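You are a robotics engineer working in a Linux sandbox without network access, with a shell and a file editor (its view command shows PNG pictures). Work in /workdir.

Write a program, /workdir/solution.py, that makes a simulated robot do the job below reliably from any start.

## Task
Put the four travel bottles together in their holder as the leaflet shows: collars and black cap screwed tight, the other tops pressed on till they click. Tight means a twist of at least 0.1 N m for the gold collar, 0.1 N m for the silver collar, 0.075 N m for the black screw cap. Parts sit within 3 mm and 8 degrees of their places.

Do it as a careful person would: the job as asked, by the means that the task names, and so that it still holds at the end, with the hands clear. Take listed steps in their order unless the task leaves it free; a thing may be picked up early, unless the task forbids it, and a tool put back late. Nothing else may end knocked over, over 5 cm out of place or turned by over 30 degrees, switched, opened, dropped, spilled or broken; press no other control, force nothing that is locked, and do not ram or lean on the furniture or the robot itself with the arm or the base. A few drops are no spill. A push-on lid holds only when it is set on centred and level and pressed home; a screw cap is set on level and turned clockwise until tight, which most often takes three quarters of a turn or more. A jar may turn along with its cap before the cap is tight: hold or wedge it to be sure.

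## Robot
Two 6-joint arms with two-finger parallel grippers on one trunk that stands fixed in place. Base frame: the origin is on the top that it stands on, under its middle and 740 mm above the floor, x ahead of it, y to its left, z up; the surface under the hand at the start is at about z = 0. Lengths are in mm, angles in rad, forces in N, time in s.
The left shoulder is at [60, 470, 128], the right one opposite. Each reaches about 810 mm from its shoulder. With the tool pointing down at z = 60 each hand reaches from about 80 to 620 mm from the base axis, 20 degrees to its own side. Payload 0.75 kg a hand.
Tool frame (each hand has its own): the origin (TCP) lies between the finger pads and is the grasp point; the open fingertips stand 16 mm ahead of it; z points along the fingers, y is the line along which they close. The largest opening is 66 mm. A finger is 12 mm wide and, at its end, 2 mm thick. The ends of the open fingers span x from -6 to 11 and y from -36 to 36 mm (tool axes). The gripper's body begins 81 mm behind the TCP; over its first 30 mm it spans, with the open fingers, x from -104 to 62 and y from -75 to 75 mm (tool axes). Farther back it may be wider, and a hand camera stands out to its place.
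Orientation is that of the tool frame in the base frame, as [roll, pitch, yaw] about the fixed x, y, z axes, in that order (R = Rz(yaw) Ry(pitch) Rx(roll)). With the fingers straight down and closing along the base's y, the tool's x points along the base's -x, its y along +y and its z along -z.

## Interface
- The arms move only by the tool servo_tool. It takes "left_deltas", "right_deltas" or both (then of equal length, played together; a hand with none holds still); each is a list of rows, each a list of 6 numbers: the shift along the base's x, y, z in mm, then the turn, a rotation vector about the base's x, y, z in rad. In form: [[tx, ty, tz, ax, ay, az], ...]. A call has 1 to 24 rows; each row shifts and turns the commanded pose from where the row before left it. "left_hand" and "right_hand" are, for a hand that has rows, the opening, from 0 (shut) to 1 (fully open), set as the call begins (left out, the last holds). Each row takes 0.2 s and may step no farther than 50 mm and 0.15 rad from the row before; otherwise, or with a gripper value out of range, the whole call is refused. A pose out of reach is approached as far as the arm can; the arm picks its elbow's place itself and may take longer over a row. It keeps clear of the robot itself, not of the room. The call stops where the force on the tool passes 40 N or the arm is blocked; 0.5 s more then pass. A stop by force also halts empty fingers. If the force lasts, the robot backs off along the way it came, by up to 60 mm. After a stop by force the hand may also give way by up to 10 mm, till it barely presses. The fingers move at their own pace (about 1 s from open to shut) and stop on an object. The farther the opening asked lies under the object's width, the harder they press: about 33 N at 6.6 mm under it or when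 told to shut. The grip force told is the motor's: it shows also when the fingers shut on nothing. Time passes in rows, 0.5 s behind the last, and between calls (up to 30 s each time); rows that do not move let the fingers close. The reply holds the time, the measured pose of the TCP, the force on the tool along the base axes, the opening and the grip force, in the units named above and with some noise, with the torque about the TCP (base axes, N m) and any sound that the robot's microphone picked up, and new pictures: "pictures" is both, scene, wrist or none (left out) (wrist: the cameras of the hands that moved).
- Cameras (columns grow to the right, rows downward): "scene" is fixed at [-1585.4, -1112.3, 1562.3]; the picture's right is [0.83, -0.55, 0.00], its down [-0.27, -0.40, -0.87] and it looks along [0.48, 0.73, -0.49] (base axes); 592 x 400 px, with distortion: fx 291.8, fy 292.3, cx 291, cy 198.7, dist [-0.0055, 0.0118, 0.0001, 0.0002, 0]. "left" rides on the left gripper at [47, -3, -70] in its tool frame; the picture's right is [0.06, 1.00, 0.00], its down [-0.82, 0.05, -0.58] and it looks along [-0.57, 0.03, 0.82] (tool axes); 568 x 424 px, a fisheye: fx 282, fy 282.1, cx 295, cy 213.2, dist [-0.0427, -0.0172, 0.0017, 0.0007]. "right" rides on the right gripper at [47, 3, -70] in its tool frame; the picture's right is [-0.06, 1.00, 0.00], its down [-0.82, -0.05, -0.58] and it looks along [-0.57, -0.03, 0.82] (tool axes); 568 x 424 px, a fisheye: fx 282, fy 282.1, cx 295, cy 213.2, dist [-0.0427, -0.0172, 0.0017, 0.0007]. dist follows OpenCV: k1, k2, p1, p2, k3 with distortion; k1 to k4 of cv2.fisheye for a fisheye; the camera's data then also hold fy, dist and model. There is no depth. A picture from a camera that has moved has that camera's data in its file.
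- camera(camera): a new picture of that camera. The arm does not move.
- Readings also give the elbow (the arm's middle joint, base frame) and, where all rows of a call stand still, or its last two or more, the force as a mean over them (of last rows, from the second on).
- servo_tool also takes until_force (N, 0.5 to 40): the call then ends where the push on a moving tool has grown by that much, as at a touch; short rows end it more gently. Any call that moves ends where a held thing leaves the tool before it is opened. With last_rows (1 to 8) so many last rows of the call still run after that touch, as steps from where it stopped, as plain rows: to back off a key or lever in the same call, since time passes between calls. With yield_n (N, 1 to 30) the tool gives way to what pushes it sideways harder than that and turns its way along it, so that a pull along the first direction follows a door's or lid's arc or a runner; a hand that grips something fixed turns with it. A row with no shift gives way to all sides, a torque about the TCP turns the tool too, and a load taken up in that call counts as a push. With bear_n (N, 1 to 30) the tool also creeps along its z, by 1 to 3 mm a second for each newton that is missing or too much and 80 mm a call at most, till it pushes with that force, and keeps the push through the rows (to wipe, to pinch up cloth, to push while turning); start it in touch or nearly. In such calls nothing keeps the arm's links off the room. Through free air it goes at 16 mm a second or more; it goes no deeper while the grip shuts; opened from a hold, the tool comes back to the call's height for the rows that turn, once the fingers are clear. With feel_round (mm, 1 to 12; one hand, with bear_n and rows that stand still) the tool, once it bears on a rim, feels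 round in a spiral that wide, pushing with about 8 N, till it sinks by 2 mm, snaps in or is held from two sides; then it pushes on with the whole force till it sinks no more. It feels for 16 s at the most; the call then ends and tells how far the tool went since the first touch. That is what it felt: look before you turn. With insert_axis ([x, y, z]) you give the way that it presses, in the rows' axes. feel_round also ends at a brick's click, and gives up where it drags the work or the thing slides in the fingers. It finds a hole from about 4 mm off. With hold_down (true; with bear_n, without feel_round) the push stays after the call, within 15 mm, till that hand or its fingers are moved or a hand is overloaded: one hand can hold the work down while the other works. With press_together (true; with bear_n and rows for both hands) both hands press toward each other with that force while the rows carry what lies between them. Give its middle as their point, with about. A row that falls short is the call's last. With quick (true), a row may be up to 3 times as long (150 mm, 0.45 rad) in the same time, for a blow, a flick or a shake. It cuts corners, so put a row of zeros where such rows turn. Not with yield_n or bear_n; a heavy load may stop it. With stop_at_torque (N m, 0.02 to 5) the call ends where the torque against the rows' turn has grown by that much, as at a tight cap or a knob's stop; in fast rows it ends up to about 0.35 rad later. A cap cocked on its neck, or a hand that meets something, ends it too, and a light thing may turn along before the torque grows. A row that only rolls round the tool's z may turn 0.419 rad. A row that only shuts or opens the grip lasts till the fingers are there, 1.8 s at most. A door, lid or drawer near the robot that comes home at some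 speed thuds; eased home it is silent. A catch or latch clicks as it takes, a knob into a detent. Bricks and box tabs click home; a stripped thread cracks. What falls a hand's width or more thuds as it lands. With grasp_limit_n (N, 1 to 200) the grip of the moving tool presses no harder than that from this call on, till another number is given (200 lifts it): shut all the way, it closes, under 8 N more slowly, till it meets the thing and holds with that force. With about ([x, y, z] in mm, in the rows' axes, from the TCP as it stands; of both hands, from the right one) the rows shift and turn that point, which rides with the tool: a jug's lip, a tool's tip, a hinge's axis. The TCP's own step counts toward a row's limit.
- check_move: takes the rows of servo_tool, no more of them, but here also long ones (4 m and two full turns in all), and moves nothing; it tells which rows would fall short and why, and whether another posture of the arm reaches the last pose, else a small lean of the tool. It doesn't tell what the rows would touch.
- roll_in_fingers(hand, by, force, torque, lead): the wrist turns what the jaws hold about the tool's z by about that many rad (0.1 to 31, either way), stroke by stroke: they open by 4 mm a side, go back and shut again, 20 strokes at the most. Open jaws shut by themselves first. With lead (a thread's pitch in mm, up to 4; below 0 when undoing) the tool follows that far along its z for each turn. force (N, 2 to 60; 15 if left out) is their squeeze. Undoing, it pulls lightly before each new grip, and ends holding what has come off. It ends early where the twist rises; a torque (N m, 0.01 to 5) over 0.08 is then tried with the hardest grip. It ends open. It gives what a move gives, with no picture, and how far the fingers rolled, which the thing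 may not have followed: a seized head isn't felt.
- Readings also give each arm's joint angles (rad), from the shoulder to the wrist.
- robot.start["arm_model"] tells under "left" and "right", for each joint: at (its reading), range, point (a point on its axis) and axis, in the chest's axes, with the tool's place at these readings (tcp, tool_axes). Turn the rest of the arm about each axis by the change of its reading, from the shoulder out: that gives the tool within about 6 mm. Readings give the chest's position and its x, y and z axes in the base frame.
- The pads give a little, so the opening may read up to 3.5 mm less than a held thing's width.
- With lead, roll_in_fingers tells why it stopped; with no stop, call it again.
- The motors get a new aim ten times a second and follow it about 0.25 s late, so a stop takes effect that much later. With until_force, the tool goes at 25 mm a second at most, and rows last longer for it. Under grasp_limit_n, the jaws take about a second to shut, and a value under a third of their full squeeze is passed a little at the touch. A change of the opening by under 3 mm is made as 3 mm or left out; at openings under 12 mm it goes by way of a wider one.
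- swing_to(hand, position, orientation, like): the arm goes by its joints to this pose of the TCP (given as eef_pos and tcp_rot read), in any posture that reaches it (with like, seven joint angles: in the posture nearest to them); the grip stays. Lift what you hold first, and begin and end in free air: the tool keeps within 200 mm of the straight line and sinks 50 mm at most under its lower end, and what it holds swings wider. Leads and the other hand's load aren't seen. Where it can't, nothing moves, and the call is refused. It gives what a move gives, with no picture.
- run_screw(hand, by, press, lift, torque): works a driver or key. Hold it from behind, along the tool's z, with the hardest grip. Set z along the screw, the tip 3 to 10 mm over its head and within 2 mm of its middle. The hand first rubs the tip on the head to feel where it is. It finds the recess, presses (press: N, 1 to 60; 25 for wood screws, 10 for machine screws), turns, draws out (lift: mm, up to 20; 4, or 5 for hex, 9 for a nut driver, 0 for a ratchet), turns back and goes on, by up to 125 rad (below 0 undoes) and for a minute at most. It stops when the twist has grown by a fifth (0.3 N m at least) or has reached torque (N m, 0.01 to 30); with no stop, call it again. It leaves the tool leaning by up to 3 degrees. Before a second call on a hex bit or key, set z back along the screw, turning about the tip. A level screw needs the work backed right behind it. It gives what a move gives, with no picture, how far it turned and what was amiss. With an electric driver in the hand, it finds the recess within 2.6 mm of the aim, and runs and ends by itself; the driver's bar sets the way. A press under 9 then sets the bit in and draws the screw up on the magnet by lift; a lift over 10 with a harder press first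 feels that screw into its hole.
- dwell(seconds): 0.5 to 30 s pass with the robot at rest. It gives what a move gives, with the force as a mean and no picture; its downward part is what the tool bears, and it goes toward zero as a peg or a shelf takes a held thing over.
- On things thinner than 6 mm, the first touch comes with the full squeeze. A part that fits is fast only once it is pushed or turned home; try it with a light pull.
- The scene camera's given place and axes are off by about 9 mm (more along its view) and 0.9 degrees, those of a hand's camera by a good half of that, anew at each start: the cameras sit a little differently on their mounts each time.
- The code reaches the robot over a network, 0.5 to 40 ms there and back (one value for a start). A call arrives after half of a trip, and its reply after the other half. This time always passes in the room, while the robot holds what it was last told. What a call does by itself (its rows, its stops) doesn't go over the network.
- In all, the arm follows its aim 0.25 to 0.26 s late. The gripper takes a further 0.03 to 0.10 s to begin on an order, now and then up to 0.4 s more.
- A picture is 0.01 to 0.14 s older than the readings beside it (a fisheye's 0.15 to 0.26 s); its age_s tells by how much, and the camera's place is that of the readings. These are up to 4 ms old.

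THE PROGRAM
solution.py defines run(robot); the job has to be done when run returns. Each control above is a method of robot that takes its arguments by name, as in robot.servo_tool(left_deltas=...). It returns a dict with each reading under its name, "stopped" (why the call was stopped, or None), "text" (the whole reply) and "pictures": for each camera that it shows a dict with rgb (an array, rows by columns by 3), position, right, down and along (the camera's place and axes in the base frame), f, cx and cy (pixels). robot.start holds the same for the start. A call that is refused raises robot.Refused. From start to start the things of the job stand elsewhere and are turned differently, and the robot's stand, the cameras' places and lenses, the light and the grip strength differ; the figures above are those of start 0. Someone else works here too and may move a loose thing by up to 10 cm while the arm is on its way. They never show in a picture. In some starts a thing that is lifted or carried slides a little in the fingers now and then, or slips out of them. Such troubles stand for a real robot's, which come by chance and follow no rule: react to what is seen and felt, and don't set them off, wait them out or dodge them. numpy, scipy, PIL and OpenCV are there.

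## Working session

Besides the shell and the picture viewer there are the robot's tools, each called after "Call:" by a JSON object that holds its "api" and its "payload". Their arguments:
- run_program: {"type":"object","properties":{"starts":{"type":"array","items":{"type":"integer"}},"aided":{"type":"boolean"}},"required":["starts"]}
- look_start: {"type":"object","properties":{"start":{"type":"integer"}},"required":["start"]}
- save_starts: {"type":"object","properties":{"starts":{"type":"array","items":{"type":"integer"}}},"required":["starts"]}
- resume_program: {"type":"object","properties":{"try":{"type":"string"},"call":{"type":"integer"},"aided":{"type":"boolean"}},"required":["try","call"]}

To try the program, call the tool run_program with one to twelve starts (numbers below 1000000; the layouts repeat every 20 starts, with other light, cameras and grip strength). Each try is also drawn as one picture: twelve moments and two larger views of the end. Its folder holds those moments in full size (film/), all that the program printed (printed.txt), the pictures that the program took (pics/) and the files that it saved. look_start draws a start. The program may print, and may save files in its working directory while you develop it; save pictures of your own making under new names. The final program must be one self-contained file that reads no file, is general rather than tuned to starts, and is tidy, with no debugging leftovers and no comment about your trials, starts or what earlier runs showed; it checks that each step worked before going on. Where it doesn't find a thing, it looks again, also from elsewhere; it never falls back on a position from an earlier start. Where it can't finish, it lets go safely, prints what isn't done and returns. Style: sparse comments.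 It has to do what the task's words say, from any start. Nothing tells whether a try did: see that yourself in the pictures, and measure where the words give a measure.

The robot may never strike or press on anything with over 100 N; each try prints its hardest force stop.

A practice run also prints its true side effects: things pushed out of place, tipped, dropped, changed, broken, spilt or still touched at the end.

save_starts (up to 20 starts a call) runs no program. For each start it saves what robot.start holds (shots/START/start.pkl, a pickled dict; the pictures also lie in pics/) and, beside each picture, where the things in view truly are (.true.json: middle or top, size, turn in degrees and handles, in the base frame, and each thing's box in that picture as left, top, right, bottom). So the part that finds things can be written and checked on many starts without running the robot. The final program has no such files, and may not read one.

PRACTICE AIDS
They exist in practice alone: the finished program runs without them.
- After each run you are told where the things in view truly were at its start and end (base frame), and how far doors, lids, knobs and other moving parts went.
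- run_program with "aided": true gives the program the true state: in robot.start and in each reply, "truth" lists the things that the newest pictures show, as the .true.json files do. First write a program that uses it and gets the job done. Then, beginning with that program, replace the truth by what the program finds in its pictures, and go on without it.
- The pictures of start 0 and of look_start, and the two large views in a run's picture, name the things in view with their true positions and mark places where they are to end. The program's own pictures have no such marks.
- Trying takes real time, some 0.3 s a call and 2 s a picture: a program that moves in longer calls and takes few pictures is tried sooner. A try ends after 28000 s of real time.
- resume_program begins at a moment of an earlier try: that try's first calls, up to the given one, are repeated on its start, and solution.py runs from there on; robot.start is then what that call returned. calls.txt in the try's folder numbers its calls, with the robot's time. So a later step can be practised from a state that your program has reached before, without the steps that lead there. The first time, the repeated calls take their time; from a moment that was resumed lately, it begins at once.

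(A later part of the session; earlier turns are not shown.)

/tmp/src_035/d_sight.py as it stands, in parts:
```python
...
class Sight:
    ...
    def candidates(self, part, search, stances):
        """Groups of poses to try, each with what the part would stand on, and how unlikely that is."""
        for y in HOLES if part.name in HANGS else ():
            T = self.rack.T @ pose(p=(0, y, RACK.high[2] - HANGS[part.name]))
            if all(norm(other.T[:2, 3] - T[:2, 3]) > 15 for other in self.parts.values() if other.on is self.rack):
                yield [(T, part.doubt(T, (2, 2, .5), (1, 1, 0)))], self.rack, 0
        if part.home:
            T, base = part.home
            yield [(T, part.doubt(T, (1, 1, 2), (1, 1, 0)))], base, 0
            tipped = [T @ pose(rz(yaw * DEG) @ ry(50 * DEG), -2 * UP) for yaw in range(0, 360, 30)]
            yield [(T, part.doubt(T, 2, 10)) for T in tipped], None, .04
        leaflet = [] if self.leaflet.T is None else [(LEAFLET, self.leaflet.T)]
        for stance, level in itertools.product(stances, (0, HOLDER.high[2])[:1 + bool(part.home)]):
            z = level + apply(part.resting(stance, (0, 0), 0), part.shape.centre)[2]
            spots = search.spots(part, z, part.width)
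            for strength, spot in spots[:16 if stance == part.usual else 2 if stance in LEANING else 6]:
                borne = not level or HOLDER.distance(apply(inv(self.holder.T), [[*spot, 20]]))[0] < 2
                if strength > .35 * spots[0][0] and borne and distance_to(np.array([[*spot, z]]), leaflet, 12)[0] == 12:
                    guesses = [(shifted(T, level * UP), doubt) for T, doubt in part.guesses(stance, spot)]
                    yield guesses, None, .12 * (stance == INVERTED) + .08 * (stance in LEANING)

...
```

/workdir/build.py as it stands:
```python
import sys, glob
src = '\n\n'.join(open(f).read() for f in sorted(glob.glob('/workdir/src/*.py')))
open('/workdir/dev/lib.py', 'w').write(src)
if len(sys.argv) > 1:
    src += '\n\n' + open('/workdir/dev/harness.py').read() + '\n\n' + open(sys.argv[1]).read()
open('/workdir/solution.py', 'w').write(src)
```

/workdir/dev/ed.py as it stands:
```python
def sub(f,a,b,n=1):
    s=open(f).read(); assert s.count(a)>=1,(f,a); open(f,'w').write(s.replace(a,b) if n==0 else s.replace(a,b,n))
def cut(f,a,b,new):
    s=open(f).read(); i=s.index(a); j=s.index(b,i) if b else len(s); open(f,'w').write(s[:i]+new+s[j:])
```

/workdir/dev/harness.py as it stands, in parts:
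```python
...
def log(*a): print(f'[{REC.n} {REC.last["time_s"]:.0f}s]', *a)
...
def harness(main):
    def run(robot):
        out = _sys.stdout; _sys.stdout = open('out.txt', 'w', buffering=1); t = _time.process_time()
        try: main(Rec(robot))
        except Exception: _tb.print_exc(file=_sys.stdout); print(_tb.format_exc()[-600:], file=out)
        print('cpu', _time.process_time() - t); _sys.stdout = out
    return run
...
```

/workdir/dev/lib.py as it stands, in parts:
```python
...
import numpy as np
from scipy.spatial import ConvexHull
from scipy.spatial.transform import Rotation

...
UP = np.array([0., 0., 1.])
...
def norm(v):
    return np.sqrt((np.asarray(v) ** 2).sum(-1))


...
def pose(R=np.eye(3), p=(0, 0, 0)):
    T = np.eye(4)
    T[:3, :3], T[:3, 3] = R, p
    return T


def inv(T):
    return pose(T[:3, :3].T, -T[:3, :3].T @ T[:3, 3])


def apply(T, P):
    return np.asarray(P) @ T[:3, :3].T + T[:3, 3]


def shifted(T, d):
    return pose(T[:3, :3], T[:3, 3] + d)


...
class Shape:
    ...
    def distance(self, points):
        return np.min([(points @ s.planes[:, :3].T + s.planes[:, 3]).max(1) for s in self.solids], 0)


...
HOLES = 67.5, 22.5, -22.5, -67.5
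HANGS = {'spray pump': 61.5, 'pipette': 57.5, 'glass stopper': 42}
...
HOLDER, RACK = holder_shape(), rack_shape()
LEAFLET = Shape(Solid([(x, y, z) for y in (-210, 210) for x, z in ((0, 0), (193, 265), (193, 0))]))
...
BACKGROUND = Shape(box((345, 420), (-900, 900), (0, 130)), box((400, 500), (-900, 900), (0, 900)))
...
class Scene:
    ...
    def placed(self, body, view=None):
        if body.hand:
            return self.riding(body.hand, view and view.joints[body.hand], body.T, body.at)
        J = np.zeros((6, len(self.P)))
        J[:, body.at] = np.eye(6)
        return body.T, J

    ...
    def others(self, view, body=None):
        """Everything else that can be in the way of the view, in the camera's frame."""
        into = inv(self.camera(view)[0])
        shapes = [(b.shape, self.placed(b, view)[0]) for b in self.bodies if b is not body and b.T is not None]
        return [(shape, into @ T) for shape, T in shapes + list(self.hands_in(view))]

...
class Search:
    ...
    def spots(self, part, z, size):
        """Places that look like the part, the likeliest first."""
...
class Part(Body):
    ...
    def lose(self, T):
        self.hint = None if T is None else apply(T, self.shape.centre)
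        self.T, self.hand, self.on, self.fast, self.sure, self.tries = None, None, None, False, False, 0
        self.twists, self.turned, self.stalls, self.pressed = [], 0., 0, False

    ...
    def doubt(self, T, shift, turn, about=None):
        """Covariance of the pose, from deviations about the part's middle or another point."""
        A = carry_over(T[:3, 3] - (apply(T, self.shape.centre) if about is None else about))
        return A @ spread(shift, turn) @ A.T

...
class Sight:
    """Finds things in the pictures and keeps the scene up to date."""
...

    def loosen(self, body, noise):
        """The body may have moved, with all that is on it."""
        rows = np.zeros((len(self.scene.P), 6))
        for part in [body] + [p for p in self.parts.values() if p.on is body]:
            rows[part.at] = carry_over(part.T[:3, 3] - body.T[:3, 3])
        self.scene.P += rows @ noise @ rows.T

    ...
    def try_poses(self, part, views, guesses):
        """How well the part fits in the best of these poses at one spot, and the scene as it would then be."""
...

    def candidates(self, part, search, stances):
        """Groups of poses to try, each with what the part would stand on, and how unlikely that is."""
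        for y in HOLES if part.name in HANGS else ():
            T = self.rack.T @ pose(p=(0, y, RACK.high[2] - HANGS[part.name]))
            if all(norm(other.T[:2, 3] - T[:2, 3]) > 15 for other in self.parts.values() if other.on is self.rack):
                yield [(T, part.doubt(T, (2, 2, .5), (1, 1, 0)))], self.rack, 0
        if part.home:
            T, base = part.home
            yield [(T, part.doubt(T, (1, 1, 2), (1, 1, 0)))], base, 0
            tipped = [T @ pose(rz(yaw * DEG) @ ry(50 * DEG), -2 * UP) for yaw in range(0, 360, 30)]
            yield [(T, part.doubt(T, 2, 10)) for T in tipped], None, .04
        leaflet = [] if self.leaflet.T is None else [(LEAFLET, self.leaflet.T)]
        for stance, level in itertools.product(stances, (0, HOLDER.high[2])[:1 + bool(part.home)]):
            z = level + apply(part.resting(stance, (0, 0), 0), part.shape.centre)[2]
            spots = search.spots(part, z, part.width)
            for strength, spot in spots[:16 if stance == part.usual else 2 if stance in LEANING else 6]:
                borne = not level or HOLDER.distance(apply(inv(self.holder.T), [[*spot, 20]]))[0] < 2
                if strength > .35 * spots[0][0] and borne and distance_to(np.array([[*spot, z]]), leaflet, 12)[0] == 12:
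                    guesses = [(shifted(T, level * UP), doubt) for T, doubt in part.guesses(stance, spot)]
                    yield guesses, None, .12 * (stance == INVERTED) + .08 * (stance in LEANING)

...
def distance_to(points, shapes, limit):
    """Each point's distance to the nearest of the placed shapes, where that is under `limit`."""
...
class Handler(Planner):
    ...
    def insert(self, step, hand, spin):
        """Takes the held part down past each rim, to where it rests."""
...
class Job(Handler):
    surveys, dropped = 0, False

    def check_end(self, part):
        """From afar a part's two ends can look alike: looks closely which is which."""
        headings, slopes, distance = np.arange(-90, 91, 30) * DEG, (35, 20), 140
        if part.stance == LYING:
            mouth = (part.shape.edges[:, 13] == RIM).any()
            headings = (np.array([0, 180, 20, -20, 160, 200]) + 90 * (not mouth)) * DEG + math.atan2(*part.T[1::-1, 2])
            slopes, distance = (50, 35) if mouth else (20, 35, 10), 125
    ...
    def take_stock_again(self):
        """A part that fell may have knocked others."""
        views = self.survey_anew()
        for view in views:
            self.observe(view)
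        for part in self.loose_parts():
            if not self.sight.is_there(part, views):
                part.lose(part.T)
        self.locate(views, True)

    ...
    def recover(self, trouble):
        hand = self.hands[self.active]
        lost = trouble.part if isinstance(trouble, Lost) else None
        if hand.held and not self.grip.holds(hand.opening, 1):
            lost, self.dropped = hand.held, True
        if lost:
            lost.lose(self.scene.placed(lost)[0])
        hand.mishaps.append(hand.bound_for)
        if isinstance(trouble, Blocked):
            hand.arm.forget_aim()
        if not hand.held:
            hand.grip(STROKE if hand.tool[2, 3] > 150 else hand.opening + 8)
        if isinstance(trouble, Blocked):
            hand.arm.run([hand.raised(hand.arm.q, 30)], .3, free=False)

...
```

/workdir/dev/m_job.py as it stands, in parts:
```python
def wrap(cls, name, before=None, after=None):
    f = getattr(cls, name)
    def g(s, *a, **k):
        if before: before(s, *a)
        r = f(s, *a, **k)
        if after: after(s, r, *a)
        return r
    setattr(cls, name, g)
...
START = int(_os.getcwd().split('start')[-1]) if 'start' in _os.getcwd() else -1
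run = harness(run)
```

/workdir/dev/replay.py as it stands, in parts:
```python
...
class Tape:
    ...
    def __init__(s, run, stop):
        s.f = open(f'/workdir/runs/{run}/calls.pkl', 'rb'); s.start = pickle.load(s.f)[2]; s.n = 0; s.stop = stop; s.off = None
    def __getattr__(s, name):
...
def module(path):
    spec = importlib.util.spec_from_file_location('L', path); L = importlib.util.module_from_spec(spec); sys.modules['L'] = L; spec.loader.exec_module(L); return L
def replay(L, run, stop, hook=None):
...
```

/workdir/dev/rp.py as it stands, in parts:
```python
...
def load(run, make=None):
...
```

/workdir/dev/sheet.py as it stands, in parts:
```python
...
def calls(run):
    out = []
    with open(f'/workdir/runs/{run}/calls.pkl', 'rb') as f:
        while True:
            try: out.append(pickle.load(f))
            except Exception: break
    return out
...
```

```bash
cd /workdir && cat > /tmp/e1.py <<'E'
import sys; sys.path.insert(0,'/workdir/dev')
from ed import *
S='/workdir/src/'
sub(S+'a_geo.py',"from scipy.spatial import ConvexHull\n","from scipy.optimize import linear_sum_assignment\nfrom scipy.spatial import ConvexHull\n")
cut(S+'d_sight.py',"    def candidates(self","        if part.home:\n            T, base",'''    def hung(self, part, hole):
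        T = pose(self.rack.T[:3, :3], hole - HANGS[part.name] * UP)
        return [(T, part.doubt(T, (2, 2, .5), (1, 1, 0)))]

    def hole_for(self, part, views):
        """The hanging parts look much alike, so all that are sought share out the rack's free holes together."""
        sought = [self.parts[name] for name in HANGS if self.parts[name].T is None]
        free = [hole for hole in apply(self.rack.T, [(0, y, RACK.high[2]) for y in HOLES])
                if all(norm((other.middle - hole)[:2]) > 15 for other in self.borne_by(self.rack))]
        scores = [[self.try_poses(other, views, self.hung(other, hole))[0] for hole in free] for other in sought]
        return free[linear_sum_assignment(scores, maximize=True)[1][sought.index(part)]]

    def candidates(self, part, search, stances):
        """Groups of poses to try, each with what the part would stand on, and how unlikely that is."""
        if part.name in HANGS:
            yield self.hung(part, self.hole_for(part, search.views)), self.rack, 0
''')
sub(S+'d_sight.py','''    def loosen(self, body, noise):''','''    def borne_by(self, body):
        return [part for part in self.parts.values() if part.on is body]

    def loosen(self, body, noise):''')
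sub(S+'d_sight.py',"for part in [body] + [p for p in self.parts.values() if p.on is body]:","for part in [body] + self.borne_by(body):")
sub(S+'k_job.py',"self.dropped","self.in_doubt",0)
sub(S+'k_job.py',"surveys, dropped = 0, False","surveys, in_doubt = 0, False")
sub(S+'k_job.py','''        if lost:
            lost.lose(self.scene.placed(lost)[0])
''','''        if lost and lost.on is self.sight.rack:
            self.in_doubt = True
            for part in self.sight.borne_by(lost.on):
                part.lose(part.T)
        elif lost:
            lost.lose(self.scene.placed(lost)[0])
''')
sub(S+'k_job.py','"""A part that fell may have knocked others."""','"""A part that fell may have knocked others, or two may have been mixed up."""')
E
python /tmp/e1.py && python build.py dev/m_job.py && grep -n dropped dev/*.py | head; cat > /tmp/stock.py <<'E'
import sys; sys.path.insert(0,'/workdir/dev')
from replay import *
L=module('/workdir/dev/lib.py')
_loc=L.Job.locate; tp=L.Sight.try_poses; SC={}
def tp2(s,p,v,g):
    r=tp(s,p,v,g); SC.setdefault(p.name,[]).append((round(r[0],2),L.apply(g[0][0],p.shape.centre))); return r
L.Sight.try_poses=tp2
def loc(s, views, disturbed):
    SC.clear()
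    s.seek=lambda *a: None
    _loc(s,views,disturbed)
    print(RUN,[None if s.parts[n].T is None else int(round((s.parts[n].middle-s.sight.rack.T[:3,3])[1])) for n in L.HANGS],[n for n,p in s.parts.items() if p.T is None]); raise Done
L.Job.locate=loc
for RUN in sys.argv[1:]:
    replay(L,RUN,60)
E
python /tmp/stock.py $(cd runs; ls -d 035_*)
```

```text
035_start220 [67, 22, -67] []
035_start221 [66, 22, -68] []
035_start222 [67, 22, -68] []
035_start224 [66, 22, -68] []
035_start225 [67, 22, -68] ['gold collar']
035_start228 [66, 22, -67] []
035_start229 [67, 22, -68] []
035_start231 [66, 22, -68] []
035_start233 [67, 22, -68] []
035_start234 [67, 22, -68] []
035_start235 [67, 22, -67] []
035_start237 [67, 22, -68] []
```

```bash
cd /workdir && cat > /tmp/margin.py <<'E'
import sys; sys.path.insert(0,'/workdir/dev')
from replay import *
L=module('/workdir/dev/lib.py')
def truth(run):
    f=open(f'/workdir/runs/{run}/calls.pkl','rb'); T={}
    for i in range(30):
        for t in pickle.load(f)[2].get('truth') or []: T.setdefault(t['name'],np.array(t['centre']))
    return T
_find=L.Sight.find
def find(s,p,search,stances,least):
    good=bad=0; where=None
    for g,on,pen in s.candidates(p,search,stances):
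        sc,memo=s.try_poses(p,search.views,g); c=L.apply(g[0][0],p.shape.centre)
        if L.norm((c-TR[p.name])[:2])<22: good=max(good,sc)
        elif sc>bad: bad=sc; where=min(TR,key=lambda n:L.norm(TR[n]-c)); where=where if L.norm((TR[where]-c)[:2])<25 else c[:2].round()
    if good<.8 or bad>.55: OUT.append('%s %.2f/%.2f %s'%(p.name,good,bad,where if bad>.55 else ''))
    return _find(s,p,search,stances,least)
L.Sight.find=find; _loc=L.Job.locate
def loc(s, views, disturbed):
    s.seek=lambda *a: None
    _loc(s,views,disturbed); raise Done
L.Job.locate=loc
for RUN in sys.argv[1:]:
    TR=truth(RUN); OUT=[]; replay(L,RUN,60); print(RUN,'; '.join(OUT))
E
python /tmp/margin.py $(cd runs; ls -d 035_*)
```

```text
035_start220 gold collar 0.72/0.00 ; silver collar 0.92/0.57 [ 717. -441.]; roller ball 0.86/0.62 [-37. 414.]
035_start221 red bulb 0.94/0.66 [ 645. -525.]; roller ball 0.87/0.62 [ 326. -336.]
035_start222 red bulb 0.94/0.59 [ 594. -564.]; silver collar 0.92/0.60 dabber bottle; roller ball 0.83/0.62 [ 23. 354.]
035_start224 red bulb 0.91/0.67 [ 654. -513.]; silver collar 0.87/0.55 spray head; roller ball 0.85/0.57 [ 335. -330.]
035_start225 gold collar 0.49/0.00 
035_start228 dropper bottle 0.76/0.00 
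035_start229 red bulb 0.94/0.66 [ 648. -516.]; roller ball 0.87/0.57 [ -31. -405.]
035_start231 red bulb 0.91/0.61 [ 651. -567.]
035_start233 red bulb 0.85/0.62 [ 642. -561.]; roller ball 0.88/0.56 [ -37. -408.]
035_start234 roller ball 0.82/0.56 [ -31. -408.]
035_start235 
035_start237 red bulb 0.89/0.65 [ 588. -522.]; spray head 0.94/0.56 spray pump; roller ball 0.87/0.58 [-31. 405.]
```

```bash
cd /workdir && cat > /tmp/e2.py <<'E'
import sys; sys.path.insert(0,'/workdir/dev')
from ed import *
S='/workdir/src/'
sub(S+'d_sight.py',"""        leaflet = [] if self.leaflet.T is None else [(LEAFLET, self.leaflet.T)]
""","")
cut(S+'d_sight.py',"                borne = not level","                    guesses = [(shifted","""                if strength > .35 * spots[0][0] and self.may_lie_at(np.array([[*spot, z]]), level):
""")
sub(S+'d_sight.py',"    def candidates(self",'''    def may_lie_at(self, point, level):
        """Whether that is on the open table or, for a raised level, on the holder."""
        leaflet = [] if self.leaflet.T is None else [(LEAFLET, self.leaflet.T)]
        if level:
            return HOLDER.distance(apply(inv(self.holder.T), point * [1, 1, 0]))[0] < 2
        return 0 < point[0, 0] < self.holder.T[0, 3] + BACKGROUND.low[0] and distance_to(point, leaflet, 12)[0] == 12

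    def candidates(self''')
E
python /tmp/e2.py && python build.py && awk 'length>120 {print FILENAME":"FNR}' src/*.py; python /tmp/margin.py 035_start221 035_start237 035_start220; cp dev/m_job.py dev/m_swap.py; python - <<'E'
s=open('/workdir/dev/m_swap.py').read()
s=s.replace("run = harness(run)","""def swap(d, r):
    if START == 240:
        a, b = d.parts['spray pump'], d.parts['pipette']; v = (b.T[:3, 3] - a.T[:3, 3]) * [1, 1, 0]
        a.T, b.T = shifted(a.T, v), shifted(b.T, -v); log('INJECT swap')
wrap(Job, 'take_stock', after=swap)
run = harness(run)""")
open('/workdir/dev/m_swap.py','w').write(s)
E
python build.py dev/m_swap.py; rm -rf /tmp/src_036; cp -r src /tmp/src_036; grep -A25 "spray head take" runs/035_start231/out.txt | cut -c1-190 | head -40;  grep -A12 "spray head take" runs/035_start235/out.txt | cut -c1-190 | head -24
```

```text
035_start221 roller ball 0.87/0.62 [ 326. -336.]
035_start237 spray head 0.94/0.56 spray pump
035_start220 gold collar 0.72/0.00 ; roller ball 0.86/0.60 [ 398. -381.]
[445 754s] spray head take right -30 [299 -326 z-0 tilt0] (299 -326 z0 yaw-137 tilt0)
[454 776s]     unseen ['spray pump'] ['(290 110 z20 yaw31 tilt0)']
[455 777s]     unseen ['spray pump'] ['(290 110 z20 yaw31 tilt0)']
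[460 783s]   press False F[ -2 -12   6] M[ 0.21 -0.24  0.03] op 13.6 27N
[463 788s]     unseen ['spray pump', 'spray head'] ['(290 110 z20 yaw31 tilt0)', '(285 112 z97 yaw-84 tilt49)']
[465 794s]     unseen ['spray head'] ['(285 112 z97 yaw-84 tilt49)']
[465 794s] TROUBLE Lost('not where it was') F[ 6 17  2] M[-0.08  0.08  0.08] op 65.8 0N
[467 798s]   found spray head 0.82 [284 113 z104 tilt49] (285 112 z97 yaw-84 tilt49)
[467 798s] spray head take left -15 [284 113 z104 tilt49] (285 112 z97 yaw-84 tilt49)
[469 810s]     unseen ['spray pump'] ['(290 110 z20 yaw31 tilt0)']
[474 820s]     unseen ['spray pump'] ['(290 111 z20 yaw31 tilt0)']
[475 822s]     unseen ['spray pump'] ['(290 111 z20 yaw31 tilt0)']
[478 826s]   press False F[1 0 9] M[ 0.19  0.06 -0.1 ] op 13.3 28N
[481 830s]     unseen ['spray pump'] ['(291 110 z20 yaw31 tilt0)']
[481 830s]   left  [-0.  -0.3  6.2] (290 111 z104 yaw-103 tilt2) (290 110 z8 yaw90 tilt0)
[481 830s] spray head click [289 111 z105 tilt1] (290 111 z104 yaw-103 tilt2)
[482 832s]     unseen ['spray pump'] ['(291 110 z20 yaw31 tilt0)']
[483 833s]     unseen ['spray pump'] ['(291 110 z20 yaw31 tilt0)']
   TEXT 487 heard: snap
[487 838s]   press True F[ 2 -3 14] M[ 0.12 -0.02 -0.06] op 7.0 0N
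[489 841s]     unseen ['spray pump'] ['(291 111 z20 yaw31 tilt0)']
[489 841s]   left FAST [0.1 0.  0.2] (290 111 z98 yaw-103 tilt0) (290 110 z8 yaw90 tilt0)
[489 841s]   end? [ 0.8 -0.6]
[491 847s]   end: [ 0.79 -0.61]
[491 847s] red bulb take right -52 [341 46 z9 tilt90] (342 45 z-1 yaw143 tilt88)
[494 861s]     unseen ['pipette'] ['(289 45 z18 yaw-57 tilt0)']
[495 862s]     unseen ['pipette'] ['(289 45 z18 yaw-57 tilt0)']
[502 879s]     unseen ['dropper bottle', 'pipette', 'red bulb'] ['(290 45 z8 yaw-90 tilt0)', '(289 45 z18 yaw-57 tilt0)', '(289 46 z108 yaw-29 tilt2)']
[503 880s]     unseen ['pipette', 'red bulb'] ['(289 45 z18 yaw-57 tilt0)', '(290 46 z98 yaw-29 tilt2)']
[512 890s]   press False F[1 1 0] M[-0.09 -0.06  0.02] op 16.8 27N
[515 896s]     unseen ['pipette'] ['(289 45 z18 yaw-57 tilt0)']
[515 896s]   left  [0.1 0.2 1.7] (289 45 z83 yaw-26 tilt0) (290 45 z8 yaw-90 tilt0)
[515 896s] red bulb click [288 46 z83 tilt0] (289 45 z83 yaw-26 tilt0)
[517 904s]     unseen ['pipette'] ['(289 45 z18 yaw-57 tilt0)']
[458 770s] spray head take right -15 [359 -149 z-0 tilt0] (363 -149 z0 yaw-117 tilt0)
[465 788s]     unseen ['spray pump'] ['(290 59 z20 yaw-70 tilt0)']
[466 790s]     unseen ['spray pump'] ['(291 60 z20 yaw-70 tilt1)']
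[470 794s]   press False F[ 5 13 13] M[-0.02  0.17 -0.04] op 12.9 30N
[473 799s]     unseen ['spray pump'] ['(291 60 z20 yaw-70 tilt0)']
[473 799s]   left  [-0.1 -0.2  6. ] (291 60 z103 yaw153 tilt0) (291 60 z8 yaw180 tilt0)
[473 799s] spray head click [287 61 z105 tilt0] (291 60 z103 yaw153 tilt0)
[475 807s]     unseen ['spray pump'] ['(291 60 z20 yaw-70 tilt0)']
[476 809s]     unseen ['spray pump', 'spray head'] ['(291 60 z20 yaw-70 tilt0)', '(291 60 z103 yaw153 tilt0)']
[476 809s] spray head take left 0 [287 60 z104 tilt0] (291 60 z103 yaw153 tilt0)
[477 810s]     unseen ['spray pump'] ['(291 60 z20 yaw-70 tilt0)']
[478 812s]     unseen ['spray pump'] ['(291 60 z20 yaw-70 tilt0)']
   TEXT 484 heard: snap
[484 820s]   press True F[ 1 -4 20] M[ 0.02  0.   -0.03] op 13.3 30N
[487 824s]     unseen ['spray pump'] ['(291 60 z20 yaw-70 tilt0)']
[487 824s]   left FAST [-0.2 -0.1 -0.1] (290 60 z99 yaw151 tilt1) (291 60 z8 yaw180 tilt0)
[487 824s] spray head tug True (290 60 z99 yaw151 tilt1) (291 60 z8 yaw180 tilt0)
[487 824s]   end? [-0.82  0.58]
[488 828s]   end: [-0.82  0.58]
[488 828s] red bulb take left -60 [415 125 z9 tilt90] (418 125 z-1 yaw-34 tilt88)
[489 831s]     unseen ['dropper bottle', 'silver collar', 'pipette'] ['(290 -5 z8 yaw180 tilt0)', '(290 -5 z67 yaw-93 tilt0)', '(290 -5 z18 yaw-87 tilt0)']
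[490 832s]     unseen ['dropper bottle', 'silver collar', 'pipette'] ['(290 -5 z8 yaw180 tilt0)', '(290 -5 z67 yaw-93 tilt0)', '(290 -5 z18 yaw-87 tilt0)']
```

```bash
cd /workdir && python - <<'E'
import sys; sys.path.insert(0,'/workdir/dev')
from ed import *
sub('/workdir/src/d_sight.py',"point * [1, 1, 0]))[0] < 2","point * [1, 1, 0] + level * UP))[0] < 2")
E
python build.py dev/m_swap.py; rm -rf /tmp/src_036; cp -r src /tmp/src_036
```

```text
(no output)
```

Call:
{"api": "run_program", "payload": {"starts": [228,240,243,246,247,248,250,252,254,256,258,259], "aided": true}}

```text
start 228: the program ran to its end; ended at 86 s after 27 calls; force stops 0; side effects: none; picture: runs/036_start228/film.png
truly, at the start (base frame, mm): spray bottle middle [199.0, 188.0, 37.0], turned -68.0 degrees; dropper bottle middle [181.0, 358.0, 34.0], turned -105.0 degrees; roller bottle middle [237.0, 64.0, 37.0], turned -87.0 degrees; dabber bottle middle [376.0, 214.0, 27.0], turned 151.0 degrees; spray pump middle [350.0, -253.0, 51.0], turned -90.0 degrees; pipette middle [350.0, -298.0, 49.0], turned -90.0 degrees; gold collar middle [355.0, 44.0, 7.0], turned 55.0 degrees; spray head middle [220.0, -126.0, 7.0], turned -124.0 degrees; blue cap middle [259.0, -253.0, 17.0], turned 12.0 degrees; silver collar middle [421.0, 311.0, 7.0], turned 65.0 degrees; red bulb middle [317.0, 166.0, 9.0], turned 34.0 degrees; roller ball middle [222.0, -102.0, 7.0], turned 180.0 degrees; black screw cap middle [183.0, -405.0, 11.0], turned 60.0 degrees; glass stopper middle [350.0, -388.0, 64.0], turned -90.0 degrees; bottle leaflet middle [523.0, -36.0, 133.0], turned -91.0 degrees
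truly, at the end (base frame, mm): dropper bottle middle [181.0, 358.0, 34.0], turned -105.0 degrees; roller bottle middle [237.0, 64.0, 37.0], turned -87.0 degrees; dabber bottle middle [376.0, 214.0, 27.0], turned 151.0 degrees; spray pump middle [350.0, -253.0, 51.0], turned -90.0 degrees; pipette middle [350.0, -298.0, 49.0], turned -90.0 degrees; gold collar middle [355.0, 44.0, 7.0], turned 55.0 degrees; spray head middle [220.0, -126.0, 7.0], turned -124.0 degrees; blue cap middle [259.0, -253.0, 17.0], turned 12.0 degrees; silver collar middle [421.0, 311.0, 7.0], turned 65.0 degrees; red bulb middle [317.0, 166.0, 9.0], turned 34.0 degrees; roller ball middle [222.0, -102.0, 7.0], turned 180.0 degrees; black screw cap middle [183.0, -405.0, 11.0], turned 60.0 degrees; glass stopper middle [350.0, -388.0, 64.0], turned -90.0 degrees

start 240: the program ran to its end; ended at 88 s after 27 calls; force stops 0; side effects: none; picture: runs/036_start240/film.png
truly, at the start (base frame, mm): spray bottle middle [425.0, -16.0, 37.0], turned 166.0 degrees; dropper bottle middle [235.0, 13.0, 34.0], turned 124.0 degrees; roller bottle middle [357.0, -87.0, 37.0], turned -92.0 degrees; dabber bottle middle [369.0, 64.0, 27.0], turned -19.0 degrees; spray pump middle [350.0, -303.0, 51.0], turned -90.0 degrees; pipette middle [350.0, -348.0, 49.0], turned -90.0 degrees; gold collar middle [553.0, -352.0, 7.0], turned 139.0 degrees; spray head middle [127.0, -56.0, 7.0], turned -122.0 degrees; blue cap middle [403.0, -427.0, 17.0], turned 68.0 degrees; silver collar middle [383.0, 147.0, 7.0], turned -143.0 degrees; red bulb middle [427.0, -186.0, 9.0], turned -10.0 degrees; roller ball middle [455.0, -284.0, 7.0], turned -92.0 degrees; black screw cap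 middle [347.0, -191.0, 11.0], turned -135.0 degrees; glass stopper middle [350.0, -438.0, 64.0], turned -90.0 degrees; bottle leaflet middle [599.0, -80.0, 133.0], turned -90.0 degrees
truly, at the end (base frame, mm): spray bottle middle [425.0, -16.0, 37.0], turned 166.0 degrees; dropper bottle middle [235.0, 13.0, 34.0], turned 124.0 degrees; roller bottle middle [357.0, -87.0, 37.0], turned -92.0 degrees; dabber bottle middle [369.0, 64.0, 27.0], turned -19.0 degrees; gold collar middle [553.0, -352.0, 7.0], turned 139.0 degrees; spray head middle [127.0, -56.0, 7.0], turned -122.0 degrees; blue cap middle [403.0, -427.0, 17.0], turned 68.0 degrees; silver collar middle [383.0, 147.0, 7.0], turned -143.0 degrees; red bulb middle [427.0, -186.0, 9.0], turned -10.0 degrees; black screw cap middle [347.0, -191.0, 11.0], turned -135.0 degrees; glass stopper middle [350.0, -438.0, 64.0], turned -90.0 degrees

start 243: the program ran to its end; ended at 88 s after 27 calls; force stops 0; side effects: none; picture: runs/036_start243/film.png
truly, at the start (base frame, mm): spray bottle middle [343.0, 204.0, 37.0], turned 26.0 degrees; dropper bottle middle [235.0, -44.0, 34.0], turned -22.0 degrees; roller bottle middle [508.0, 406.0, 37.0], turned 130.0 degrees; dabber bottle middle [97.0, 148.0, 27.0], turned 44.0 degrees; spray pump middle [350.0, -153.0, 51.0], turned -90.0 degrees; pipette middle [350.0, -198.0, 49.0], turned -90.0 degrees; gold collar middle [448.0, -223.0, 7.0], turned 179.0 degrees; spray head middle [439.0, -22.0, 7.0], turned 18.0 degrees; blue cap middle [240.0, -188.0, 17.0], turned 11.0 degrees; silver collar middle [378.0, 37.0, 7.0], turned 57.0 degrees; red bulb middle [442.0, 397.0, 9.0], turned -149.0 degrees; roller ball middle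 [414.0, -235.0, 7.0], turned 40.0 degrees; black screw cap middle [382.0, 104.0, 11.0], turned 154.0 degrees; glass stopper middle [350.0, -288.0, 64.0], turned -90.0 degrees; bottle leaflet middle [587.0, 50.0, 133.0], turned -95.0 degrees; perfume box middle [670.0, -340.0, 63.0], turned -89.0 degrees
truly, at the end (base frame, mm): spray bottle middle [343.0, 204.0, 37.0], turned 26.0 degrees; dropper bottle middle [235.0, -44.0, 34.0], turned -22.0 degrees; roller bottle middle [508.0, 406.0, 37.0], turned 130.0 degrees; dabber bottle middle [97.0, 148.0, 27.0], turned 44.0 degrees; spray pump middle [350.0, -153.0, 51.0], turned -90.0 degrees; pipette middle [350.0, -198.0, 49.0], turned -90.0 degrees; spray head middle [439.0, -22.0, 7.0], turned 18.0 degrees; blue cap middle [240.0, -188.0, 17.0], turned 11.0 degrees; silver collar middle [378.0, 37.0, 7.0], turned 57.0 degrees; red bulb middle [442.0, 397.0, 9.0], turned -149.0 degrees; roller ball middle [414.0, -235.0, 7.0], turned 40.0 degrees; black screw cap middle [382.0, 104.0, 11.0], turned 154.0 degrees; glass stopper middle [350.0, -288.0, 64.0], turned -90.0 degrees

start 246: the program ran to its end; ended at 87 s after 27 calls; force stops 0; side effects: none; picture: runs/036_start246/film.png
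truly, at the start (base frame, mm): spray bottle middle [265.0, 157.0, 37.0], turned -113.0 degrees; dropper bottle middle [86.0, 183.0, 34.0], turned 123.0 degrees; roller bottle middle [304.0, -22.0, 37.0], turned 84.0 degrees; dabber bottle middle [301.0, 44.0, 27.0], turned -1.0 degrees; spray pump middle [300.0, -303.0, 51.0], turned -90.0 degrees; pipette middle [300.0, -348.0, 49.0], turned -90.0 degrees; gold collar middle [344.0, -226.0, 7.0], turned -143.0 degrees; spray head middle [292.0, -94.0, 7.0], turned -52.0 degrees; blue cap middle [167.0, -215.0, 17.0], turned 140.0 degrees; silver collar middle [311.0, 229.0, 7.0], turned 138.0 degrees; red bulb middle [355.0, -67.0, 9.0], turned -129.0 degrees; roller ball middle [174.0, -274.0, 7.0], turned 47.0 degrees; black screw cap middle [157.0, -10.0, 11.0], turned -95.0 degrees; glass stopper middle [300.0, -438.0, 64.0], turned -90.0 degrees; bottle leaflet middle [518.0, 14.0, 133.0], turned -86.0 degrees
truly, at the end (base frame, mm): spray bottle middle [265.0, 157.0, 37.0], turned -113.0 degrees; dropper bottle middle [86.0, 183.0, 34.0], turned 123.0 degrees; roller bottle middle [304.0, -22.0, 37.0], turned 84.0 degrees; dabber bottle middle [301.0, 44.0, 27.0], turned -1.0 degrees; spray pump middle [300.0, -303.0, 51.0], turned -90.0 degrees; pipette middle [300.0, -348.0, 49.0], turned -90.0 degrees; gold collar middle [344.0, -226.0, 7.0], turned -143.0 degrees; spray head middle [292.0, -94.0, 7.0], turned -52.0 degrees; blue cap middle [167.0, -215.0, 17.0], turned 140.0 degrees; red bulb middle [355.0, -67.0, 9.0], turned -129.0 degrees; roller ball middle [174.0, -274.0, 7.0], turned 47.0 degrees; black screw cap middle [157.0, -10.0, 11.0], turned -95.0 degrees; glass stopper middle [300.0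, -438.0, 64.0], turned -90.0 degrees; perfume box middle [620.0, -490.0, 63.0], turned -89.0 degrees; perfume box middle [620.0, -568.0, 63.0], turned -92.0 degrees

start 247: the program ran to its end; ended at 89 s after 27 calls; force stops 0; side effects: none; picture: runs/036_start247/film.png
truly, at the start (base frame, mm): spray bottle middle [295.0, 356.0, 37.0], turned 131.0 degrees; dropper bottle middle [353.0, 4.0, 34.0], turned -24.0 degrees; roller bottle middle [179.0, 307.0, 37.0], turned -55.0 degrees; dabber bottle middle [239.0, -101.0, 27.0], turned 12.0 degrees; spray pump middle [350.0, -253.0, 51.0], turned -90.0 degrees; pipette middle [350.0, -298.0, 49.0], turned -90.0 degrees; gold collar middle [225.0, -354.0, 7.0], turned 102.0 degrees; spray head middle [392.0, -303.0, 7.0], turned -63.0 degrees; blue cap middle [387.0, -195.0, 17.0], turned 100.0 degrees; silver collar middle [178.0, -95.0, 7.0], turned 170.0 degrees; red bulb middle [239.0, 102.0, 9.0], turned 158.0 degrees; roller ball middle [406.0, -94.0, 7.0], turned -123.0 degrees; black screw cap middle [239.0, -43.0, 11.0], turned 84.0 degrees; glass stopper middle [350.0, -388.0, 64.0], turned -90.0 degrees; bottle leaflet middle [575.0, 5.0, 133.0], turned -83.0 degrees; perfume box middle [670.0, -440.0, 63.0], turned -89.0 degrees
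truly, at the end (base frame, mm): spray bottle middle [295.0, 356.0, 37.0], turned 131.0 degrees; dropper bottle middle [353.0, 4.0, 34.0], turned -24.0 degrees; roller bottle middle [179.0, 307.0, 37.0], turned -55.0 degrees; dabber bottle middle [239.0, -101.0, 27.0], turned 12.0 degrees; spray pump middle [350.0, -253.0, 51.0], turned -90.0 degrees; pipette middle [350.0, -298.0, 49.0], turned -90.0 degrees; gold collar middle [225.0, -354.0, 7.0], turned 102.0 degrees; blue cap middle [387.0, -195.0, 17.0], turned 100.0 degrees; silver collar middle [178.0, -95.0, 7.0], turned 170.0 degrees; red bulb middle [239.0, 102.0, 9.0], turned 158.0 degrees; roller ball middle [406.0, -94.0, 7.0], turned -123.0 degrees; black screw cap middle [239.0, -43.0, 11.0], turned 84.0 degrees; glass stopper middle [350.0, -388.0, 64.0], turned -90.0 degrees

start 248: the program ran to its end; ended at 87 s after 27 calls; force stops 0; side effects: none; picture: runs/036_start248/film.png
truly, at the start (base frame, mm): spray bottle middle [199.0, 188.0, 37.0], turned -68.0 degrees; dropper bottle middle [181.0, 358.0, 34.0], turned -105.0 degrees; roller bottle middle [237.0, 64.0, 37.0], turned -87.0 degrees; dabber bottle middle [376.0, 214.0, 27.0], turned 151.0 degrees; spray pump middle [350.0, -253.0, 51.0], turned -90.0 degrees; pipette middle [350.0, -298.0, 49.0], turned -90.0 degrees; gold collar middle [355.0, 44.0, 7.0], turned 55.0 degrees; spray head middle [220.0, -126.0, 7.0], turned -124.0 degrees; blue cap middle [259.0, -253.0, 17.0], turned 12.0 degrees; silver collar middle [421.0, 311.0, 7.0], turned 65.0 degrees; red bulb middle [317.0, 166.0, 9.0], turned 34.0 degrees; roller ball middle [222.0, -102.0, 7.0], turned 180.0 degrees; black screw cap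 middle [183.0, -405.0, 11.0], turned 60.0 degrees; glass stopper middle [350.0, -388.0, 64.0], turned -90.0 degrees; bottle leaflet middle [523.0, -36.0, 133.0], turned -91.0 degrees
truly, at the end (base frame, mm): spray bottle middle [199.0, 188.0, 37.0], turned -68.0 degrees; dropper bottle middle [181.0, 358.0, 34.0], turned -105.0 degrees; roller bottle middle [237.0, 64.0, 37.0], turned -87.0 degrees; dabber bottle middle [376.0, 214.0, 27.0], turned 151.0 degrees; spray pump middle [350.0, -253.0, 51.0], turned -90.0 degrees; pipette middle [350.0, -298.0, 49.0], turned -90.0 degrees; gold collar middle [355.0, 44.0, 7.0], turned 55.0 degrees; spray head middle [220.0, -126.0, 7.0], turned -124.0 degrees; blue cap middle [259.0, -253.0, 17.0], turned 12.0 degrees; silver collar middle [421.0, 311.0, 7.0], turned 65.0 degrees; red bulb middle [317.0, 166.0, 9.0], turned 34.0 degrees; roller ball middle [222.0, -102.0, 7.0], turned 180.0 degrees; black screw cap middle [183.0, -405.0, 11.0], turned 60.0 degrees; glass stopper middle [350.0, -388.0, 64.0], turned -90.0 degrees

start 250: the program ran to its end; ended at 86 s after 27 calls; force stops 0; side effects: none; picture: runs/036_start250/film.png
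truly, at the start (base frame, mm): spray bottle middle [248.0, 466.0, 37.0], turned 15.0 degrees; dropper bottle middle [328.0, 304.0, 34.0], turned -85.0 degrees; roller bottle middle [333.0, 59.0, 37.0], turned 55.0 degrees; dabber bottle middle [78.0, 49.0, 27.0], turned 57.0 degrees; pipette middle [300.0, -197.0, 49.0], turned -90.0 degrees; gold collar middle [123.0, 158.0, 7.0], turned 119.0 degrees; spray head middle [397.0, -124.0, 7.0], turned -132.0 degrees; blue cap middle [384.0, -260.0, 17.0], turned -86.0 degrees; silver collar middle [401.0, 343.0, 7.0], turned -147.0 degrees; red bulb middle [272.0, 274.0, 9.0], turned -144.0 degrees; roller ball middle [315.0, -88.0, 7.0], turned 162.0 degrees; glass stopper middle [300.0, -287.0, 64.0], turned -90.0 degrees; perfume box middle [620.0, -418.0, 63.0], turned -92.0 degrees; perfume box middle [620.0, -496.0, 55.0], turned -88.0 degrees; perfume box middle [620.0, -340.0, 63.0], turned -89.0 degrees
truly, at the end (base frame, mm): spray bottle middle [248.0, 466.0, 37.0], turned 15.0 degrees; dropper bottle middle [328.0, 304.0, 34.0], turned -85.0 degrees; roller bottle middle [333.0, 59.0, 37.0], turned 55.0 degrees; dabber bottle middle [78.0, 49.0, 27.0], turned 57.0 degrees; spray pump middle [300.0, -152.0, 51.0], turned -90.0 degrees; pipette middle [300.0, -197.0, 49.0], turned -90.0 degrees; gold collar middle [123.0, 158.0, 7.0], turned 119.0 degrees; spray head middle [397.0, -124.0, 7.0], turned -132.0 degrees; blue cap middle [384.0, -260.0, 17.0], turned -86.0 degrees; silver collar middle [401.0, 343.0, 7.0], turned -147.0 degrees; red bulb middle [272.0, 274.0, 9.0], turned -144.0 degrees; roller ball middle [315.0, -88.0, 7.0], turned 162.0 degrees; black screw cap middle [138.0, -175.0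, 11.0], turned 121.0 degrees; glass stopper middle [300.0, -287.0, 64.0], turned -90.0 degrees; perfume box middle [620.0, -496.0, 55.0], turned -88.0 degrees; perfume box middle [620.0, -418.0, 63.0], turned -92.0 degrees

start 252: the program ran to its end; ended at 88 s after 27 calls; force stops 0; side effects: none; picture: runs/036_start252/film.png
truly, at the start (base frame, mm): spray bottle middle [211.0, 337.0, 37.0], turned 132.0 degrees; dropper bottle middle [372.0, 242.0, 34.0], turned 95.0 degrees; roller bottle middle [324.0, 101.0, 37.0], turned -160.0 degrees; dabber bottle middle [342.0, -55.0, 27.0], turned 150.0 degrees; spray pump middle [300.0, -303.0, 51.0], turned -90.0 degrees; pipette middle [300.0, -348.0, 49.0], turned -90.0 degrees; gold collar middle [374.0, -253.0, 7.0], turned 103.0 degrees; spray head middle [389.0, -4.0, 7.0], turned 115.0 degrees; blue cap middle [226.0, -489.0, 17.0], turned -172.0 degrees; silver collar middle [337.0, 36.0, 7.0], turned 142.0 degrees; red bulb middle [156.0, -59.0, 9.0], turned 63.0 degrees; roller ball middle [287.0, -112.0, 7.0], turned 44.0 degrees; black screw cap middle [248.0, -270.0, 11.0], turned -142.0 degrees; glass stopper middle [300.0, -438.0, 64.0], turned -90.0 degrees; bottle leaflet middle [549.0, -80.0, 133.0], turned -90.0 degrees
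truly, at the end (base frame, mm): spray bottle middle [211.0, 337.0, 37.0], turned 132.0 degrees; dropper bottle middle [372.0, 242.0, 34.0], turned 95.0 degrees; roller bottle middle [324.0, 101.0, 37.0], turned -160.0 degrees; dabber bottle middle [342.0, -55.0, 27.0], turned 150.0 degrees; spray pump middle [300.0, -303.0, 51.0], turned -90.0 degrees; pipette middle [300.0, -348.0, 49.0], turned -90.0 degrees; gold collar middle [374.0, -253.0, 7.0], turned 103.0 degrees; spray head middle [389.0, -4.0, 7.0], turned 115.0 degrees; blue cap middle [226.0, -489.0, 17.0], turned -172.0 degrees; silver collar middle [337.0, 36.0, 7.0], turned 142.0 degrees; red bulb middle [156.0, -59.0, 9.0], turned 63.0 degrees; roller ball middle [287.0, -112.0, 7.0], turned 44.0 degrees; black screw cap middle [248.0, -270.0, 11.0], turned -142.0 degrees; glass stopper middle [300.0, -438.0, 64.0], turned -90.0 degrees; perfume box middle [620.0, -490.0, 63.0], turned -89.0 degrees; perfume box middle [620.0, -568.0, 63.0], turned -92.0 degrees

start 254: the program ran to its end; ended at 86 s after 27 calls; force stops 0; side effects: none; picture: runs/036_start254/film.png
truly, at the start (base frame, mm): spray bottle middle [267.0, 322.0, 37.0], turned -32.0 degrees; dropper bottle middle [208.0, 148.0, 34.0], turned 59.0 degrees; roller bottle middle [396.0, -71.0, 37.0], turned 175.0 degrees; dabber bottle middle [352.0, 63.0, 27.0], turned -130.0 degrees; spray pump middle [350.0, -253.0, 51.0], turned -90.0 degrees; pipette middle [350.0, -298.0, 49.0], turned -90.0 degrees; gold collar middle [255.0, -439.0, 7.0], turned 122.0 degrees; spray head middle [354.0, -69.0, 7.0], turned 146.0 degrees; blue cap middle [297.0, -291.0, 17.0], turned -118.0 degrees; silver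 collar middle [312.0, 201.0, 7.0], turned -179.0 degrees; red bulb middle [358.0, 305.0, 9.0], turned -157.0 degrees; roller ball middle [163.0, -169.0, 7.0], turned -148.0 degrees; black screw cap middle [201.0, -94.0, 11.0], turned 76.0 degrees; glass stopper middle [350.0, -388.0, 64.0], turned -90.0 degrees; bottle leaflet middle [599.0, -30.0, 133.0], turned -90.0 degrees
truly, at the end (base frame, mm): spray bottle middle [267.0, 322.0, 37.0], turned -32.0 degrees; dropper bottle middle [208.0, 148.0, 34.0], turned 59.0 degrees; roller bottle middle [396.0, -71.0, 37.0], turned 175.0 degrees; dabber bottle middle [352.0, 63.0, 27.0], turned -130.0 degrees; spray pump middle [350.0, -253.0, 51.0], turned -90.0 degrees; pipette middle [350.0, -298.0, 49.0], turned -90.0 degrees; gold collar middle [255.0, -439.0, 7.0], turned 122.0 degrees; spray head middle [354.0, -69.0, 7.0], turned 146.0 degrees; blue cap middle [297.0, -291.0, 17.0], turned -118.0 degrees; roller ball middle [163.0, -169.0, 7.0], turned -148.0 degrees; black screw cap middle [201.0, -94.0, 11.0], turned 76.0 degrees

start 256: the program ran to its end; ended at 90 s after 27 calls; force stops 0; side effects: none; picture: runs/036_start256/film.png
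truly, at the start (base frame, mm): spray bottle middle [268.0, 239.0, 37.0], turned -104.0 degrees; dropper bottle middle [208.0, -10.0, 34.0], turned -152.0 degrees; roller bottle middle [254.0, 63.0, 37.0], turned -173.0 degrees; dabber bottle middle [406.0, 99.0, 27.0], turned -62.0 degrees; spray pump middle [350.0, -353.0, 51.0], turned -90.0 degrees; pipette middle [350.0, -398.0, 49.0], turned -90.0 degrees; gold collar middle [147.0, -103.0, 7.0], turned 171.0 degrees; spray head middle [215.0, -497.0, 7.0], turned 103.0 degrees; blue cap middle [200.0, -271.0, 17.0], turned 180.0 degrees; silver collar middle [233.0, 156.0, 7.0], turned 17.0 degrees; red bulb middle [401.0, -55.0, 9.0], turned -106.0 degrees; roller ball middle [262.0, -370.0, 7.0], turned 94.0 degrees; black screw cap middle [380.0, -2.0, 11.0], turned -62.0 degrees; glass stopper middle [350.0, -488.0, 64.0], turned -90.0 degrees; bottle leaflet middle [605.0, -50.0, 133.0], turned -91.0 degrees
truly, at the end (base frame, mm): spray bottle middle [268.0, 239.0, 37.0], turned -104.0 degrees; dropper bottle middle [208.0, -10.0, 34.0], turned -152.0 degrees; roller bottle middle [254.0, 63.0, 37.0], turned -173.0 degrees; dabber bottle middle [406.0, 99.0, 27.0], turned -62.0 degrees; pipette middle [350.0, -398.0, 49.0], turned -90.0 degrees; gold collar middle [147.0, -103.0, 7.0], turned 171.0 degrees; spray head middle [215.0, -497.0, 7.0], turned 103.0 degrees; blue cap middle [200.0, -271.0, 17.0], turned 180.0 degrees; red bulb middle [401.0, -55.0, 9.0], turned -106.0 degrees; roller ball middle [262.0, -370.0, 7.0], turned 94.0 degrees; black screw cap middle [380.0, -2.0, 11.0], turned -62.0 degrees; glass stopper middle [350.0, -488.0, 64.0], turned -90.0 degrees

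start 258: the program ran to its end; ended at 88 s after 27 calls; force stops 0; side effects: none; picture: runs/036_start258/film.png
truly, at the start (base frame, mm): spray bottle middle [216.0, 223.0, 37.0], turned 34.0 degrees; dropper bottle middle [354.0, 323.0, 34.0], turned -166.0 degrees; roller bottle middle [282.0, -130.0, 37.0], turned 114.0 degrees; dabber bottle middle [57.0, 147.0, 27.0], turned 131.0 degrees; spray pump middle [250.0, -253.0, 51.0], turned -90.0 degrees; pipette middle [250.0, -298.0, 49.0], turned -90.0 degrees; gold collar middle [272.0, -496.0, 7.0], turned 171.0 degrees; spray head middle [89.0, -59.0, 7.0], turned 21.0 degrees; blue cap middle [11.0, -305.0, 17.0], turned 129.0 degrees; silver collar middle [277.0, -43.0, 7.0], turned -140.0 degrees; red bulb middle [241.0, 80.0, 9.0], turned -7.0 degrees; roller ball middle [339.0, -114.0, 7.0], turned -140.0 degrees; black screw cap middle [106.0, -288.0, 11.0], turned 50.0 degrees; glass stopper middle [250.0, -388.0, 64.0], turned -90.0 degrees; perfume box middle [570.0, 784.0, 63.0], turned -88.0 degrees; bottle leaflet middle [496.0, -9.0, 133.0], turned -87.0 degrees
truly, at the end (base frame, mm): spray bottle middle [216.0, 223.0, 37.0], turned 34.0 degrees; dropper bottle middle [354.0, 323.0, 34.0], turned -166.0 degrees; roller bottle middle [282.0, -130.0, 37.0], turned 114.0 degrees; dabber bottle middle [57.0, 147.0, 27.0], turned 131.0 degrees; spray pump middle [250.0, -253.0, 51.0], turned -90.0 degrees; pipette middle [250.0, -298.0, 49.0], turned -90.0 degrees; gold collar middle [272.0, -496.0, 7.0], turned 171.0 degrees; spray head middle [89.0, -59.0, 7.0], turned 21.0 degrees; blue cap middle [11.0, -305.0, 17.0], turned 129.0 degrees; silver collar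 middle [277.0, -43.0, 7.0], turned -140.0 degrees; red bulb middle [241.0, 80.0, 9.0], turned -7.0 degrees; roller ball middle [339.0, -114.0, 7.0], turned -140.0 degrees; black screw cap middle [106.0, -288.0, 11.0], turned 50.0 degrees; glass stopper middle [250.0, -388.0, 64.0], turned -90.0 degrees; perfume box middle [570.0, -440.0, 63.0], turned -89.0 degrees; perfume box middle [570.0, -518.0, 63.0], turned -92.0 degrees

start 259: the program ran to its end; ended at 89 s after 27 calls; force stops 0; side effects: none; picture: runs/036_start259/film.png
truly, at the start (base frame, mm): spray bottle middle [360.0, 330.0, 37.0], turned -144.0 degrees; dropper bottle middle [274.0, 301.0, 34.0], turned -149.0 degrees; roller bottle middle [504.0, 321.0, 37.0], turned -52.0 degrees; spray pump middle [300.0, -203.0, 51.0], turned -90.0 degrees; pipette middle [300.0, -248.0, 49.0], turned -90.0 degrees; gold collar middle [469.0, -317.0, 7.0], turned 173.0 degrees; spray head middle [166.0, -291.0, 7.0], turned 137.0 degrees; blue cap middle [179.0, -55.0, 17.0], turned 102.0 degrees; silver collar middle [401.0, -62.0, 7.0], turned -34.0 degrees; roller ball middle [303.0, 48.0, 7.0], turned -29.0 degrees; black screw cap middle [193.0, -162.0, 11.0], turned 147.0 degrees; glass stopper middle [300.0, -338.0, 64.0], turned -90.0 degrees; bottle leaflet middle [556.0, -71.0, 133.0], turned -90.0 degrees; perfume box middle [620.0, -390.0, 63.0], turned -89.0 degrees
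truly, at the end (base frame, mm): spray bottle middle [360.0, 330.0, 37.0], turned -144.0 degrees; dropper bottle middle [274.0, 301.0, 34.0], turned -149.0 degrees; roller bottle middle [504.0, 321.0, 37.0], turned -52.0 degrees; dabber bottle middle [60.0, 95.0, 27.0], turned -126.0 degrees; spray pump middle [300.0, -203.0, 51.0], turned -90.0 degrees; pipette middle [300.0, -248.0, 49.0], turned -90.0 degrees; spray head middle [166.0, -291.0, 7.0], turned 137.0 degrees; blue cap middle [179.0, -55.0, 17.0], turned 102.0 degrees; silver collar middle [401.0, -62.0, 7.0], turned -34.0 degrees; red bulb middle [51.0, 254.0, 9.0], turned 44.0 degrees; roller ball middle [303.0, 48.0, 7.0], turned -29.0 degrees; black screw cap middle [193.0, -162.0, 11.0], turned 147.0 degrees; glass stopper middle [300.0, -338.0, 64.0], turned -90.0 degrees; perfume box middle [620.0, -468.0, 63.0], turned -92.0 degrees; perfume box middle [620.0, -546.0, 55.0], turned -88.0 degrees; perfume box middle [620.0, -390.0, 63.0], turned -89.0 degrees
```

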